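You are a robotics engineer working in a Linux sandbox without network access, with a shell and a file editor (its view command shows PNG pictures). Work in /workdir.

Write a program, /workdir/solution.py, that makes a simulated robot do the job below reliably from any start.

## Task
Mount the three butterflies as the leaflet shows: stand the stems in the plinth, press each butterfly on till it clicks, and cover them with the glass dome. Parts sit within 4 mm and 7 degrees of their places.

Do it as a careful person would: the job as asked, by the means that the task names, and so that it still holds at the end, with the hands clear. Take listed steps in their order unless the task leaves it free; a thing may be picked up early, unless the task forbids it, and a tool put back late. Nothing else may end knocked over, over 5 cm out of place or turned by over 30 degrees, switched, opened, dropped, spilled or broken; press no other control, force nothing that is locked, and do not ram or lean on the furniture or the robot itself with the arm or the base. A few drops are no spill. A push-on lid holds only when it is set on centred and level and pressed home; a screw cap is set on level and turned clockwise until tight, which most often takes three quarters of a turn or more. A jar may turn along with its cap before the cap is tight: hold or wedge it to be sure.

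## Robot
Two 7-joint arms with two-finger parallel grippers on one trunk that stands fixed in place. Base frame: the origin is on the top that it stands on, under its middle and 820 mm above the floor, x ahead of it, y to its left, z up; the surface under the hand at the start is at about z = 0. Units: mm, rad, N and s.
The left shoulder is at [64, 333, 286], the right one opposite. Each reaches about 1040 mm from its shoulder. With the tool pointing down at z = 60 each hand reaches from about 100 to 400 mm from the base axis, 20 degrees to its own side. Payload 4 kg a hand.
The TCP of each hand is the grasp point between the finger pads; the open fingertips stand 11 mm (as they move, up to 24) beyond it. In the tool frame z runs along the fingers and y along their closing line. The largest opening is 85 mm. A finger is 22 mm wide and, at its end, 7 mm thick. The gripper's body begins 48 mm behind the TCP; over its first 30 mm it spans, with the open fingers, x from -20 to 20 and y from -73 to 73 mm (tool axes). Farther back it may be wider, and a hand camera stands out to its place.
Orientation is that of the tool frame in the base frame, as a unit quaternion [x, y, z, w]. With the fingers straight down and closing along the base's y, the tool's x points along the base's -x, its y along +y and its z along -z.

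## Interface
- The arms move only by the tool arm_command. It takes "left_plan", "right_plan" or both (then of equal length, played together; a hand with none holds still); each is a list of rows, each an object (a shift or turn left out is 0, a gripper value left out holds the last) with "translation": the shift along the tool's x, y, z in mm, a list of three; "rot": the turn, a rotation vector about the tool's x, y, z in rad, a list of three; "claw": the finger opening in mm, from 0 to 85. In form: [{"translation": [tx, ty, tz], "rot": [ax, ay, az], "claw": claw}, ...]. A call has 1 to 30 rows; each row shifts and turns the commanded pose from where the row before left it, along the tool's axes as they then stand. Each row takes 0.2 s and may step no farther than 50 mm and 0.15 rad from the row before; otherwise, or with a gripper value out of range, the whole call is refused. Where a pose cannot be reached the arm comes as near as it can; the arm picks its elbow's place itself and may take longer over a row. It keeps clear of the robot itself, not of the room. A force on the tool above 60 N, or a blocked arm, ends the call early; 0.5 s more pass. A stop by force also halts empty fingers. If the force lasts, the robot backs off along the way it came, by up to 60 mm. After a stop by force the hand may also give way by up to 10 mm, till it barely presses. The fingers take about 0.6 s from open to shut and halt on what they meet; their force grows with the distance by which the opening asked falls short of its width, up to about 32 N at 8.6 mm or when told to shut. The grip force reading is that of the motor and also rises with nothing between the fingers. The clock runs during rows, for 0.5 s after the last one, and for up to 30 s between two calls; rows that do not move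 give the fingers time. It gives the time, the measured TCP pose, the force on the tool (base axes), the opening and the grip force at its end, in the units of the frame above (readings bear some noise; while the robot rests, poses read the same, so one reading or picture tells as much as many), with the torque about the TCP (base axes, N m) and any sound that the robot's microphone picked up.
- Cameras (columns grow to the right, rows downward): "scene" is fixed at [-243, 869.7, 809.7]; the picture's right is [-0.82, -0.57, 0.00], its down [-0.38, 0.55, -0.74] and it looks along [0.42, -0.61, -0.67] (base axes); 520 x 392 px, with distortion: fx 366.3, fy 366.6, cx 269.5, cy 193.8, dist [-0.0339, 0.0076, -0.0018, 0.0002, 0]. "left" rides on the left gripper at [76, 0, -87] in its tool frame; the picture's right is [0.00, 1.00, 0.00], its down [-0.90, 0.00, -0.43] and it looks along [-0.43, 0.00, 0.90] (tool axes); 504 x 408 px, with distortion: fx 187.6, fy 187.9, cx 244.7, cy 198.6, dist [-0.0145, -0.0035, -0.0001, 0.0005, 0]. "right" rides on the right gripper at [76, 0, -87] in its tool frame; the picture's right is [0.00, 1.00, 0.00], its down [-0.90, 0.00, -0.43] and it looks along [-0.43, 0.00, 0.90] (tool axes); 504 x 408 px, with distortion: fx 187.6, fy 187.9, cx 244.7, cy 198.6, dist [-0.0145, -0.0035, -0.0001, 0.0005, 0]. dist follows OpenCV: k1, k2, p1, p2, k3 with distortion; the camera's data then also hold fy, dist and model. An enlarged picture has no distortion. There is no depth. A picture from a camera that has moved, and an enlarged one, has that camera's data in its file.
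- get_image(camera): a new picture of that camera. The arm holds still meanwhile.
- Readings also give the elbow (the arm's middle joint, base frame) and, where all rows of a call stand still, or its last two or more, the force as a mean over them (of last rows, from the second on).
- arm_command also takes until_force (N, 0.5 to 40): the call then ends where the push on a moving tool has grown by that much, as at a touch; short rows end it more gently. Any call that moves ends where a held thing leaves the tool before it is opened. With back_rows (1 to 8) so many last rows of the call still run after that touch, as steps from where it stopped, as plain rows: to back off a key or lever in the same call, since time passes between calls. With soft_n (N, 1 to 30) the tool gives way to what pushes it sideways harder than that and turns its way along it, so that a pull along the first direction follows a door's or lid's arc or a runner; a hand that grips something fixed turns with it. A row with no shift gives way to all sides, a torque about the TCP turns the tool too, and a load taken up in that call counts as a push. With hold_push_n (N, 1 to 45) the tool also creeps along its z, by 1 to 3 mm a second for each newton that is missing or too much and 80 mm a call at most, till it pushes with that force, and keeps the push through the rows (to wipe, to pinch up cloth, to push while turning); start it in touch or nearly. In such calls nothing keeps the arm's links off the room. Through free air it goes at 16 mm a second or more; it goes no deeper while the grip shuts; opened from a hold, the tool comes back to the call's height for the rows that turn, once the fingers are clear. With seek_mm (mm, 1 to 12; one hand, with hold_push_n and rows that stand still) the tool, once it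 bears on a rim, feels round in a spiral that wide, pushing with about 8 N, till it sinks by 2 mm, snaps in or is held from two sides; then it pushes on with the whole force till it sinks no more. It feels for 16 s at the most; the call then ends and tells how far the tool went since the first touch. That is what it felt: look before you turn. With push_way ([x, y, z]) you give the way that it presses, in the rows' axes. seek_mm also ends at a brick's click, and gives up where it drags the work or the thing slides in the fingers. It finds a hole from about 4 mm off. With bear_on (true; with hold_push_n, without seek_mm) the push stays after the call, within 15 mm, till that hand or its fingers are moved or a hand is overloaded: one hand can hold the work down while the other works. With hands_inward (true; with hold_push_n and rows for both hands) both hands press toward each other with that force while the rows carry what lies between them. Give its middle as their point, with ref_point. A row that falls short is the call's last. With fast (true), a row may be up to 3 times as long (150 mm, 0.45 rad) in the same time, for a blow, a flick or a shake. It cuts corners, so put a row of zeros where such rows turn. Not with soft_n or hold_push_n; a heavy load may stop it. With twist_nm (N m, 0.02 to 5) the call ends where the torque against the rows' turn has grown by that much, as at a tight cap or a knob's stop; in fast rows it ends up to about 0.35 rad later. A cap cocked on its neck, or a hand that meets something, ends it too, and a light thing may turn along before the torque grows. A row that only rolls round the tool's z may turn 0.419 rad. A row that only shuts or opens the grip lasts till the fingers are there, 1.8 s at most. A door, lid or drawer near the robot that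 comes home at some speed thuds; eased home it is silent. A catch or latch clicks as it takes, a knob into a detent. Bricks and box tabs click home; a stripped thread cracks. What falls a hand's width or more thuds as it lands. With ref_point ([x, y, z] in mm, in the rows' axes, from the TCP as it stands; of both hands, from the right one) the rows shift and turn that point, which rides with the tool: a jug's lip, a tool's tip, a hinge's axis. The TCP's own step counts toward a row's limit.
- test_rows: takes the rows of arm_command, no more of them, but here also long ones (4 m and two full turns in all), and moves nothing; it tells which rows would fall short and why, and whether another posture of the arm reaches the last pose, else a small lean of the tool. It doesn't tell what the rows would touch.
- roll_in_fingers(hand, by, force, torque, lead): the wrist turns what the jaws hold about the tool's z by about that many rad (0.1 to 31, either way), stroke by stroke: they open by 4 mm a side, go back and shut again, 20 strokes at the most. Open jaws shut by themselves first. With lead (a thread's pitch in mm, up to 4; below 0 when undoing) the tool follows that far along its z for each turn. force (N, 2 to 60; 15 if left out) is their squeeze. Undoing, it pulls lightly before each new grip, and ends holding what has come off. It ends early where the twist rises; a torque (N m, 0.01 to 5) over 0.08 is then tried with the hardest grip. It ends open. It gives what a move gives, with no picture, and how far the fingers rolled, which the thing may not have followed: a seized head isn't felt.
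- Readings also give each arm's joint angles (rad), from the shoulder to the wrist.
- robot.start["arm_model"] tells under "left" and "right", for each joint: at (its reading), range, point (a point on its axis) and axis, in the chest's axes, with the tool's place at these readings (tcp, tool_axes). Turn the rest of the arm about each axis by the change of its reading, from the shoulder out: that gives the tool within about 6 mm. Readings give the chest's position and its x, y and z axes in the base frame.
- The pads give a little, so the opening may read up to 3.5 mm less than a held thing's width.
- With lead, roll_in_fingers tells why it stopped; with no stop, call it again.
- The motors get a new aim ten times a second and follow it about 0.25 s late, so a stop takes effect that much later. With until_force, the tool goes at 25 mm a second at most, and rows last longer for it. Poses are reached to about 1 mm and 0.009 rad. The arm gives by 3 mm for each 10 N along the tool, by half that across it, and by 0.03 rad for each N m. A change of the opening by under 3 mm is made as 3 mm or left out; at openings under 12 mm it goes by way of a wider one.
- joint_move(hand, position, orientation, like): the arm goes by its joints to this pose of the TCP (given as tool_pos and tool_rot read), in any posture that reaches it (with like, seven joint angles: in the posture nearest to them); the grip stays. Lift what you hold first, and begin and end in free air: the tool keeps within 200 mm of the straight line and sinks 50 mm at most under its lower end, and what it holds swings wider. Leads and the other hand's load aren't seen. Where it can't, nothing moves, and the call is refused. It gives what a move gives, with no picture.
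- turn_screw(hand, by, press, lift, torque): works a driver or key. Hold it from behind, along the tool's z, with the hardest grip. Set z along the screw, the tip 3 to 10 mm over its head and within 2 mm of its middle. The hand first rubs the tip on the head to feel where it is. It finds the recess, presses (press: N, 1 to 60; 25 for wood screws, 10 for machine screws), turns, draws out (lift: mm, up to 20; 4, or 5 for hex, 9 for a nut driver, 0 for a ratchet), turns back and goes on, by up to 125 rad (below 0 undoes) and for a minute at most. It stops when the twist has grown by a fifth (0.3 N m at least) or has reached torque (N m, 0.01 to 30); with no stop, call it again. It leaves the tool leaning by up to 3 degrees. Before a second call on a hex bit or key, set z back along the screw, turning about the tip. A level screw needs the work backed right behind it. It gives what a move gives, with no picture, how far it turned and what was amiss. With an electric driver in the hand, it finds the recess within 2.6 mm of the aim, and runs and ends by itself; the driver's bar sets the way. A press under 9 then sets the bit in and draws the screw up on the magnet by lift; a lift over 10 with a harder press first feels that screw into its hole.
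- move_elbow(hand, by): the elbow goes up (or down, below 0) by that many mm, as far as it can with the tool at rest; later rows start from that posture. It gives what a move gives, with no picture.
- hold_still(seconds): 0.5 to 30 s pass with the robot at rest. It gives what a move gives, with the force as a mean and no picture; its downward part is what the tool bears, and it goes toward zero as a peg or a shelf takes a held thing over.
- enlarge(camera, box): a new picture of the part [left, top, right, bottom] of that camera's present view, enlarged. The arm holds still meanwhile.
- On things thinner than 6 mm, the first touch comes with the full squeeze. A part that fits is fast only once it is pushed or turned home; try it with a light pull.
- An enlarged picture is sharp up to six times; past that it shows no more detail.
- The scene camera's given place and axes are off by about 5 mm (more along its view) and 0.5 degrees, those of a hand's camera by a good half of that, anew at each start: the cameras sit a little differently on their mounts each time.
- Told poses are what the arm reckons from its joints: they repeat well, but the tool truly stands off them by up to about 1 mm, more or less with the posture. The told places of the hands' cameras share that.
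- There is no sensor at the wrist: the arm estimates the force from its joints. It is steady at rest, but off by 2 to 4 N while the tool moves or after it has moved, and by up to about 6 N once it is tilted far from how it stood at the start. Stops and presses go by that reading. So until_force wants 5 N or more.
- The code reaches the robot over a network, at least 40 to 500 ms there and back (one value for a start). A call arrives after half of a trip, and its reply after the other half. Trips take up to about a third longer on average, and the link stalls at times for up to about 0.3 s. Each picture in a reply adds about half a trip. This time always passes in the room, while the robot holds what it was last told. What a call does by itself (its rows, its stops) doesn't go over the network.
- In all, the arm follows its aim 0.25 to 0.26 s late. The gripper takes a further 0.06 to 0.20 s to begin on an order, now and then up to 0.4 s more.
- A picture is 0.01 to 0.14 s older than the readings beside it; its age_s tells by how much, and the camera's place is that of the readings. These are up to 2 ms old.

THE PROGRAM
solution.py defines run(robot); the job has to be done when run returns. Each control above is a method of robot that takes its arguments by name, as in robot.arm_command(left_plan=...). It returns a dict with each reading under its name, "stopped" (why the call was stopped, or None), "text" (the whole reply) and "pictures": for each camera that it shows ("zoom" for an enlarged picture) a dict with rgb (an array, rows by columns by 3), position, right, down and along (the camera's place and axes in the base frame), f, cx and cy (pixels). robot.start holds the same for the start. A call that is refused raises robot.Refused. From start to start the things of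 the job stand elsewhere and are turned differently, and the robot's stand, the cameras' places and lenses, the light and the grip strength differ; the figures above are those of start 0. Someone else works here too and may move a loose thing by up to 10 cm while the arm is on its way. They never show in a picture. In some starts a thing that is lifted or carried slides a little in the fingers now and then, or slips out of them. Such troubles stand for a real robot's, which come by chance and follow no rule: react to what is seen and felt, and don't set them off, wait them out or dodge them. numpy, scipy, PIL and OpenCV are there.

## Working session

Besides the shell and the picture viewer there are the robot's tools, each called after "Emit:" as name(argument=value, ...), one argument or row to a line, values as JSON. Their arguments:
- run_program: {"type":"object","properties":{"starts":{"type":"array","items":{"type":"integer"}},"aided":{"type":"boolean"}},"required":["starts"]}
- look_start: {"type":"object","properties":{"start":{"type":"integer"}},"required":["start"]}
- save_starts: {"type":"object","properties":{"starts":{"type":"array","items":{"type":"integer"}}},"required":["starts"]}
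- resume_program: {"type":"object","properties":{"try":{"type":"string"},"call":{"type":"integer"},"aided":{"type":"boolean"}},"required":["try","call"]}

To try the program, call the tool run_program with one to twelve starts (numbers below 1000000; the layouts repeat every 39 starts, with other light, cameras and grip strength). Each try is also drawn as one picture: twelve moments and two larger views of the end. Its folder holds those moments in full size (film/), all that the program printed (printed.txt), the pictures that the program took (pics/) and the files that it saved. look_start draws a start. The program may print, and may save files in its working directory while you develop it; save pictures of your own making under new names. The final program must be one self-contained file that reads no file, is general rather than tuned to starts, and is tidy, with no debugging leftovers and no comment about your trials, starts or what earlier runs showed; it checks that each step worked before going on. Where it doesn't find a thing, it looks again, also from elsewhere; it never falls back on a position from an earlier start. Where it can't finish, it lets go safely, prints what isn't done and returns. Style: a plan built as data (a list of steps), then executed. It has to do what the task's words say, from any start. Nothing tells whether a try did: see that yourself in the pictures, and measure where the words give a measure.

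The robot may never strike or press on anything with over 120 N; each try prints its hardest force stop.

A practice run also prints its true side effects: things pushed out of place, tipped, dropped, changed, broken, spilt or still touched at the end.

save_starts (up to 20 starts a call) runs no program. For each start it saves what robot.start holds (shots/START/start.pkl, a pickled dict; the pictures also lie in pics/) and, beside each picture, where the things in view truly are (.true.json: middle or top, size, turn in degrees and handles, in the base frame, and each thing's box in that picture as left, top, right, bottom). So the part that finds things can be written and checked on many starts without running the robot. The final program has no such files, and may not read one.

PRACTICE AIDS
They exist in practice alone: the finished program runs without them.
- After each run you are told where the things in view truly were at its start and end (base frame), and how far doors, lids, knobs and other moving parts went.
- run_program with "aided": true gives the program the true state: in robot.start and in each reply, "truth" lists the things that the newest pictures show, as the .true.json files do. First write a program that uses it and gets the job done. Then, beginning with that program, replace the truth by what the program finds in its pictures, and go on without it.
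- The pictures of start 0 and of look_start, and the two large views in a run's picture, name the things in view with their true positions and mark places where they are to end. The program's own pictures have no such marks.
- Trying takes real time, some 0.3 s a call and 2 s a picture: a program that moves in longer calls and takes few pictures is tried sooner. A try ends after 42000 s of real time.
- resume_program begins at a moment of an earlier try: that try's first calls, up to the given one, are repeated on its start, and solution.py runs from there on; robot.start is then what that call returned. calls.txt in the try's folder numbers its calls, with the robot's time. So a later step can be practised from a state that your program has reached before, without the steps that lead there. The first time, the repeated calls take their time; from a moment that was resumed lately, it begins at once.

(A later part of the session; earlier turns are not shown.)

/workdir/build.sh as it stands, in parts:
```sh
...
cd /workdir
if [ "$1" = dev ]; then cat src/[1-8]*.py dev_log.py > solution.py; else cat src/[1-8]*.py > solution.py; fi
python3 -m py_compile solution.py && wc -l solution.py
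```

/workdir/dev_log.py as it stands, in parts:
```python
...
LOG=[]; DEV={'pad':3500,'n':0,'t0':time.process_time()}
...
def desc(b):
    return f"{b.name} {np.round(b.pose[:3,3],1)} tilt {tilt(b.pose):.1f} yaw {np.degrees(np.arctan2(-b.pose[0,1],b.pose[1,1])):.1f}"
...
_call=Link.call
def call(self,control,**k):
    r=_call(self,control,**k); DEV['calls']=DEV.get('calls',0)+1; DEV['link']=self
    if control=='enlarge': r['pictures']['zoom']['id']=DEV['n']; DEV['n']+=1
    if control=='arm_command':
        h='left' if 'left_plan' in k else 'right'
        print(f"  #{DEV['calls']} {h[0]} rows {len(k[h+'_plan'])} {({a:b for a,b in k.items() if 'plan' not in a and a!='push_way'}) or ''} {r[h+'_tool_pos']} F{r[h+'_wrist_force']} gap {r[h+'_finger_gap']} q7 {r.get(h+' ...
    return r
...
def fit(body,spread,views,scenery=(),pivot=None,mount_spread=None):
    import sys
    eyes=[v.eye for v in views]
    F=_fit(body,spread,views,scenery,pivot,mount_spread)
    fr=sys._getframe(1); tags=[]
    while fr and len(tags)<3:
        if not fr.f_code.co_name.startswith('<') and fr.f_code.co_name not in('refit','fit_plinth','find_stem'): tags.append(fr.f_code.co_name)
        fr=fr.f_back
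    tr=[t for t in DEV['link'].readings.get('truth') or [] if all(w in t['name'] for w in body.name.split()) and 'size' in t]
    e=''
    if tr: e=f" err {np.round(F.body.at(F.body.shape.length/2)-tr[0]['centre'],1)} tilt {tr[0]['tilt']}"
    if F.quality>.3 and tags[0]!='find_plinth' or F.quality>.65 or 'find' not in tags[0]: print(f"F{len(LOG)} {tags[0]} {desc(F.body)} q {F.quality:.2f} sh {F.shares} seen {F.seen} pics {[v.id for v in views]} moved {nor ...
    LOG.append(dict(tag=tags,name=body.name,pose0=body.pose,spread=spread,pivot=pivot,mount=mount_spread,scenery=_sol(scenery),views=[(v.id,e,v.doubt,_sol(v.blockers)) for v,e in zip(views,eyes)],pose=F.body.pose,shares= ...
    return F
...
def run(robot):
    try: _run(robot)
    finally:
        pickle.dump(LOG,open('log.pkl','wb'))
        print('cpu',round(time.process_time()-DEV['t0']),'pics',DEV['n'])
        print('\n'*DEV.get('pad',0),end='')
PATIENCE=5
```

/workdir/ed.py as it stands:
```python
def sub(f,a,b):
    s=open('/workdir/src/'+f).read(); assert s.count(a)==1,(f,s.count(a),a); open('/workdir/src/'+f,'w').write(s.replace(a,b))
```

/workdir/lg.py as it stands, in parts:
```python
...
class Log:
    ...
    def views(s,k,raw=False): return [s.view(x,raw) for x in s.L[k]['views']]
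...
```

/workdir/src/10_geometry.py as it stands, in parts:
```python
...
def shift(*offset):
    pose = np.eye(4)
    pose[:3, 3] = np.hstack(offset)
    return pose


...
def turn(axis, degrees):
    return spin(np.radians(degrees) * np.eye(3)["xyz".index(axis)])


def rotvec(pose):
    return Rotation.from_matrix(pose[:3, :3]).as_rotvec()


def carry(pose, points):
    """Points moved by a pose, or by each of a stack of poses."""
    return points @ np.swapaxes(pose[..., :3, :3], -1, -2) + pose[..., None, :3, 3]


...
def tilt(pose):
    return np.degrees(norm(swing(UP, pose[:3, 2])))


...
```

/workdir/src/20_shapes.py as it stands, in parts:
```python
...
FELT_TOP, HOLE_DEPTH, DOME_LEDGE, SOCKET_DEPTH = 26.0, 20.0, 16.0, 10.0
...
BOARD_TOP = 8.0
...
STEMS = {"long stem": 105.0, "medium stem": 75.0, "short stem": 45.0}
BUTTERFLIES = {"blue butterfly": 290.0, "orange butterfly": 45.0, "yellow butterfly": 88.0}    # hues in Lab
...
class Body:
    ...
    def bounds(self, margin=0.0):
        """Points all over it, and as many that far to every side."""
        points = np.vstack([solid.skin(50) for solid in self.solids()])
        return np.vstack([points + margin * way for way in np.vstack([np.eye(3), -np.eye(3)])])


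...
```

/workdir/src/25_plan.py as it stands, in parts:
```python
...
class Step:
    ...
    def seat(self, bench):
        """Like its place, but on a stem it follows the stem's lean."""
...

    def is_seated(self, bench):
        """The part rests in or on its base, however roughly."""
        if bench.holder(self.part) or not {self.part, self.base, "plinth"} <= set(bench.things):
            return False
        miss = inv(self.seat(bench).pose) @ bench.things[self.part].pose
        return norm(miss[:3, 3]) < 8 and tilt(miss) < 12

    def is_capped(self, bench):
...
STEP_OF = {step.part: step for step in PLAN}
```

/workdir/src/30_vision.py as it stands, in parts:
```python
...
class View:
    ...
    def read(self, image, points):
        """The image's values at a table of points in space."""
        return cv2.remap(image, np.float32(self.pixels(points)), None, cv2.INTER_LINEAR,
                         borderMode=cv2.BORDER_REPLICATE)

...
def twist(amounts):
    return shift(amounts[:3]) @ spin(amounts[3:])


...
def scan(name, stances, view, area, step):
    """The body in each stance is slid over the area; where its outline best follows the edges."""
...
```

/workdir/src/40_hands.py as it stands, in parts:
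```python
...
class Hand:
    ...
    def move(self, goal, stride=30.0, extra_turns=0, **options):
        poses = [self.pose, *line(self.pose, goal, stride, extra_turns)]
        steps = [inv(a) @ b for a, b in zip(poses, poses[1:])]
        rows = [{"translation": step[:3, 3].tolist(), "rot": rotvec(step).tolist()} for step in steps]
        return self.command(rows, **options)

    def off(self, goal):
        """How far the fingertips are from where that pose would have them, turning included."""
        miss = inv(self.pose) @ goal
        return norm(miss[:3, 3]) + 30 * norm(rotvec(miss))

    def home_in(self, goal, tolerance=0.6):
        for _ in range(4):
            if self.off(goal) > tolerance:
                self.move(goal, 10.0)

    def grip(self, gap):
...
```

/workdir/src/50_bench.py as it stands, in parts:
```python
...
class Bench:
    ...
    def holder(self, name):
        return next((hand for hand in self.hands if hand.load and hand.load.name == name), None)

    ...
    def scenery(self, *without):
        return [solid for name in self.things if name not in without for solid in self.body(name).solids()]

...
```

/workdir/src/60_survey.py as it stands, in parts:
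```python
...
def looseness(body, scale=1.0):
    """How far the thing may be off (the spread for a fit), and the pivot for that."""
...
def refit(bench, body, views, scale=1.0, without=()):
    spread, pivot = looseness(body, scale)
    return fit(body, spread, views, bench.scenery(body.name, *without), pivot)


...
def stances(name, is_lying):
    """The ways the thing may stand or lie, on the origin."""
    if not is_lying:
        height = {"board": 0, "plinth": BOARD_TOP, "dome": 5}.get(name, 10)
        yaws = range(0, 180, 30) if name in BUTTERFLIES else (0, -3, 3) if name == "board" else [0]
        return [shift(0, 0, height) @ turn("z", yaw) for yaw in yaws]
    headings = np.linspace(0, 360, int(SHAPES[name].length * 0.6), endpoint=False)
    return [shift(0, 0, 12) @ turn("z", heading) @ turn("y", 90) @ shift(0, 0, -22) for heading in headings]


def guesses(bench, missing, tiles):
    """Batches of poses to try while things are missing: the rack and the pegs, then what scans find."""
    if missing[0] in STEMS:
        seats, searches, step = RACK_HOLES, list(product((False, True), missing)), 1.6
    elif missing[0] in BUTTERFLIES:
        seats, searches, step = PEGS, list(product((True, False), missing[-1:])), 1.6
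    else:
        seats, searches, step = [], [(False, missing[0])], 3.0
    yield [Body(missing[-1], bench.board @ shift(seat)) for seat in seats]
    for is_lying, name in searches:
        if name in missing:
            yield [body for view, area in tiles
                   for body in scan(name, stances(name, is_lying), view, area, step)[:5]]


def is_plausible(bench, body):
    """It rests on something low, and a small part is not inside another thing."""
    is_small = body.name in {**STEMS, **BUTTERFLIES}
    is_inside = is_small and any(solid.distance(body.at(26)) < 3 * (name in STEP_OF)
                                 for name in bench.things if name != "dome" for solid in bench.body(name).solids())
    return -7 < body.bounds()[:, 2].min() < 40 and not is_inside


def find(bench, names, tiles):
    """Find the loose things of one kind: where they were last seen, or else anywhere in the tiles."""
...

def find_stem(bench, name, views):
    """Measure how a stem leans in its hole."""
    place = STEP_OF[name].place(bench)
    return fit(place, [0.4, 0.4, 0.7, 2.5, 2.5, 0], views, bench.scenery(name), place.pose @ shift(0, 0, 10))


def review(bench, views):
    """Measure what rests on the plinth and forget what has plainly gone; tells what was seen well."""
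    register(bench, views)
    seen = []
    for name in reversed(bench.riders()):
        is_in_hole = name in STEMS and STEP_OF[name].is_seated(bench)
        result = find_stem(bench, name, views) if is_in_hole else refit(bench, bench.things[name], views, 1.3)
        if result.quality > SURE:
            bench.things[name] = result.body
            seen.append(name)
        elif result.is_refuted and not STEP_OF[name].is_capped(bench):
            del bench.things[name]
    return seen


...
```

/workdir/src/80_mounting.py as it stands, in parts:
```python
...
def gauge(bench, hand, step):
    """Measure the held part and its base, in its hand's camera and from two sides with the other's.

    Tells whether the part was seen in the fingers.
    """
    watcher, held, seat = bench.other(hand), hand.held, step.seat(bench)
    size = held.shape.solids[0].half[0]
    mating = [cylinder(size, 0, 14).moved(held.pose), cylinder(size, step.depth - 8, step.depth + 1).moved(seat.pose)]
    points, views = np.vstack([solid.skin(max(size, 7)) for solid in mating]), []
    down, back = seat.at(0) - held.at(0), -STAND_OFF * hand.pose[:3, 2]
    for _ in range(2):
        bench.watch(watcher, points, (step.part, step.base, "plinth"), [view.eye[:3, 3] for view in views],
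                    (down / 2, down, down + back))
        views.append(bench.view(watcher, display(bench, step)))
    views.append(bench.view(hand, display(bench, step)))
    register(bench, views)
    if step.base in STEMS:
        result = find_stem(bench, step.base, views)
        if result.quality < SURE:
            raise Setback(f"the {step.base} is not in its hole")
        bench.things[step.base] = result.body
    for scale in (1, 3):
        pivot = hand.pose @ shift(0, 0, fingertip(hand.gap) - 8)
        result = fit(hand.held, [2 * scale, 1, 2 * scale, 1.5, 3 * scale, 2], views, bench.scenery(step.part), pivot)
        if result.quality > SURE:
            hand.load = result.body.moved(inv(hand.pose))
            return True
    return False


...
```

View /workdir/runs/018_start32/film.png

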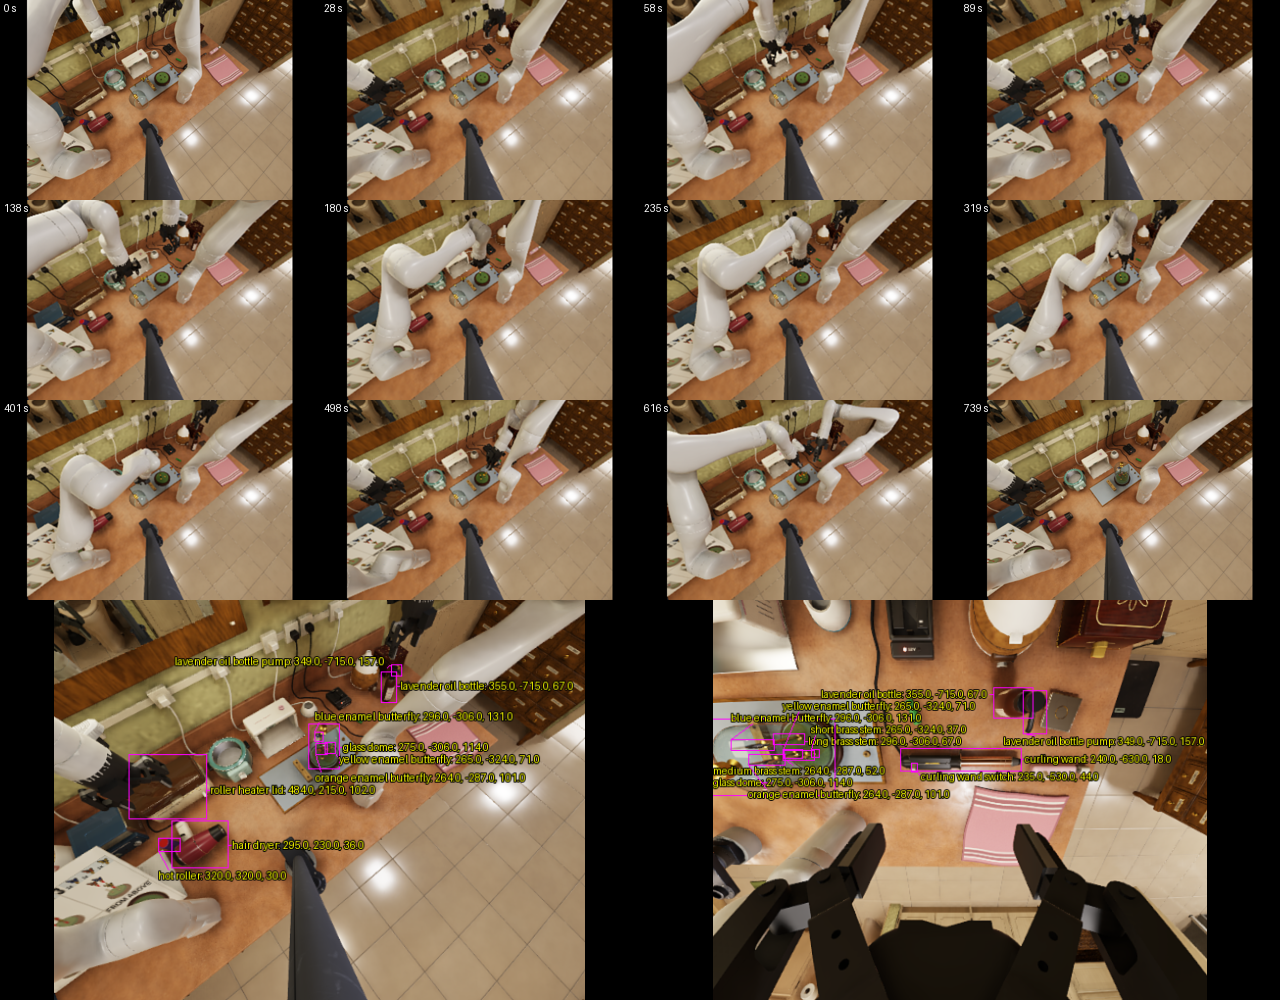

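```bash
cd /workdir && python3 - <<'E'
from ed import sub
f='60_survey.py'
sub(f,'''    if not is_lying:
        height = {"board": 0, "plinth": BOARD_TOP, "dome": 5}.get(name, 10)
''','''    if name == "dome":
        leans = [turn("z", heading) @ turn("y", 6) for heading in range(0, 360, 45)]
        return [shift(0, 0, 6) @ lean for lean in [np.eye(4), *leans]]
    if not is_lying:
        height = {"board": 0, "plinth": BOARD_TOP}.get(name, 10)
''')
sub(f,'''    """Batches of poses to try while things are missing: the rack and the pegs, then what scans find."""''','''    """Batches of poses to try while things are missing: rack and pegs, the plinth, then what scans find."""''')
sub(f,'''    yield [Body(missing[-1], bench.board @ shift(seat)) for seat in seats]
''','''    yield [Body(missing[-1], bench.board @ shift(seat)) for seat in seats]
    if bench.doubts > 1:
        yield [Body(name, STEP_OF[name].seat(bench).pose @ turn("z", yaw))
               for name in missing if name in STEP_OF and STEP_OF[name].base in bench.things
               for yaw in (range(0, 180, 20) if name in BUTTERFLIES else [0])]
''')
sub(f,'''    return -7 < body.bounds()[:, 2].min() < 40 and not is_inside''','''    is_seated = body.name in STEP_OF and STEP_OF[body.name].would_seat(bench, body)
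    return is_seated or -7 < body.bounds()[:, 2].min() < 40 and not is_inside''')
sub(f,'''    """It rests on something low, and a small part is not inside another thing."""''','''    """It is in its seat, or else it rests on something low and is not inside another thing."""''')
sub(f,'''def find_stem(bench, name, views):
    """Measure how a stem leans in its hole."""
    place = STEP_OF[name].place(bench)
    return fit(place, [0.4, 0.4, 0.7, 2.5, 2.5, 0], views, bench.scenery(name), place.pose @ shift(0, 0, 10))
''','''def fit_seated(bench, name, views):
    """Measure how a stem, or the butterfly on it, leans about their hole."""
    step = STEP_OF[name]
    body = bench.things[name] if step.clicks else step.place(bench)
    spread = [0.6, 0.6, 1.2, 2, 2, 5] if step.clicks else [0.4, 0.4, 0.7, 2.5, 2.5, 0]
    pivot = body.pose @ shift(0, 0, FELT_TOP - HOLE_DEPTH / 2 - step.spot[2])
    return fit(body, spread, views, bench.scenery(name), pivot)
''')
sub(f,'''        is_in_hole = name in STEMS and STEP_OF[name].is_seated(bench)
        result = find_stem(bench, name, views) if is_in_hole else refit(bench, bench.things[name], views, 1.3)
''','''        is_seated = name != "dome" and STEP_OF[name].is_seated(bench)
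        result = fit_seated(bench, name, views) if is_seated else refit(bench, bench.things[name], views, 1.3)
''')
sub('80_mounting.py','find_stem(','fit_seated(')
sub('25_plan.py','''    def is_seated(self, bench):
        """The part rests in or on its base, however roughly."""
        if bench.holder(self.part) or not {self.part, self.base, "plinth"} <= set(bench.things):
            return False
        miss = inv(self.seat(bench).pose) @ bench.things[self.part].pose
        return norm(miss[:3, 3]) < 8 and tilt(miss) < 12
''','''    def would_seat(self, bench, body):
        """In that pose the part would rest in or on its base, however roughly."""
        if not {self.base, "plinth"} <= set(bench.things):
            return False
        miss = inv(self.seat(bench).pose) @ body.pose
        return norm(miss[:3, 3]) < 8 and tilt(miss) < 12

    def is_seated(self, bench):
        is_at_rest = self.part in bench.things and not bench.holder(self.part)
        return is_at_rest and self.would_seat(bench, bench.things[self.part])
''')
sub('40_hands.py','''        for _ in range(4):
            if self.off(goal) > tolerance:
                self.move(goal, 10.0)
''','''        """Go to the goal closely; small corrections tend to overshoot, so they are made in part."""
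        for _ in range(5):
            if self.off(goal) > tolerance:
                miss = inv(self.pose) @ goal
                share = 1.0 if self.off(goal) > 3 else 0.6
                self.move(self.pose @ twist(share * np.r_[miss[:3, 3], rotvec(miss)]), 10.0)
''')
s=open('dev_log.py').read()
s=s.replace("'find_stem'","'fit_seated'").replace("PATIENCE=5","PATIENCE=7")
s=s.replace("""    r=_call(self,control,**k); DEV""","""    was=dict(self.readings); r=_call(self,control,**k); DEV""")
s=s.replace("""        print(f"  #{DEV['calls']}""","""        rows=k[h+'_plan']
        if len(rows)==1 and 'rot' in rows[0]: MOV.append((h,Rotation.from_quat(was[h+'_tool_rot']).apply(rows[0]['translation']),np.subtract(r[h+'_tool_pos'],was[h+'_tool_pos']),DEV['calls']))
        print(f"  #{DEV['calls']}""")
s=s.replace("LOG=[];","LOG=[]; MOV=[];").replace("pickle.dump(LOG,open('log.pkl','wb'))","pickle.dump(LOG,open('log.pkl','wb')); pickle.dump(MOV,open('mov.pkl','wb'))")
open('dev_log.py','w').write(s)
E
./build.sh dev; cat > t22.py <<'E'
from lg import *
g=Log('018_start32')
for k in (0,37):
    V=g.views(k); area=carry(shift(275,-250,0),np.array(list(product((-200,160),(-300,400),(0,50))),float))
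    for v in V:
        t=time.process_time()
        B=scan('dome',stances('dome',False),v,area,3.0)[:3]
        print(round(time.process_time()-t,1),[(desc(b)[:34],round(fit(b,*looseness(b,2.)[:1],V).quality,2)) for b in B])
E
python3 t22.py; python3 t12.py 3
```

```text
1646 solution.py
1.5 [('dome [ 271.5 -323.5    6. ] z[0. 0', np.float64(0.44)), ('dome [208.5 -65.5   6. ] z[-0.07  ', np.float64(0.54)), ('dome [ 289.5 -308.5    6. ] z[0.  ', np.float64(0.28))]
1.4 [('dome [ 265.5 -293.5    6. ] z[-0. ', np.float64(0.47)), ('dome [ 265.5 -311.5    6. ] z[0. 0', np.float64(0.47)), ('dome [ 277.5 -314.5    6. ] z[0.1 ', np.float64(0.41))]
1.6 [('dome [ 274.5 -323.5    6. ] z[-0.0', np.float64(0.32)), ('dome [211.5 -65.5   6. ] z[-0.07  ', np.float64(0.7)), ('dome [ 259.5 -311.5    6. ] z[-0.0', np.float64(0.23))]
1.5 [('dome [ 274.5 -296.5    6. ] z[0. 0', np.float64(0.33)), ('dome [211.5 -65.5   6. ] z[-0.07  ', np.float64(0.7)), ('dome [ 262.5 -293.5    6. ] z[-0.1', np.float64(0.33))]
3 [ 275. -250.] r:long(10) l:medium(0) l:short(0) r:yellow(30) l:orange(20) l:blue(20) r:dome(0) OK calls 128 rows 1063 ease 0.04 cpu 32
```

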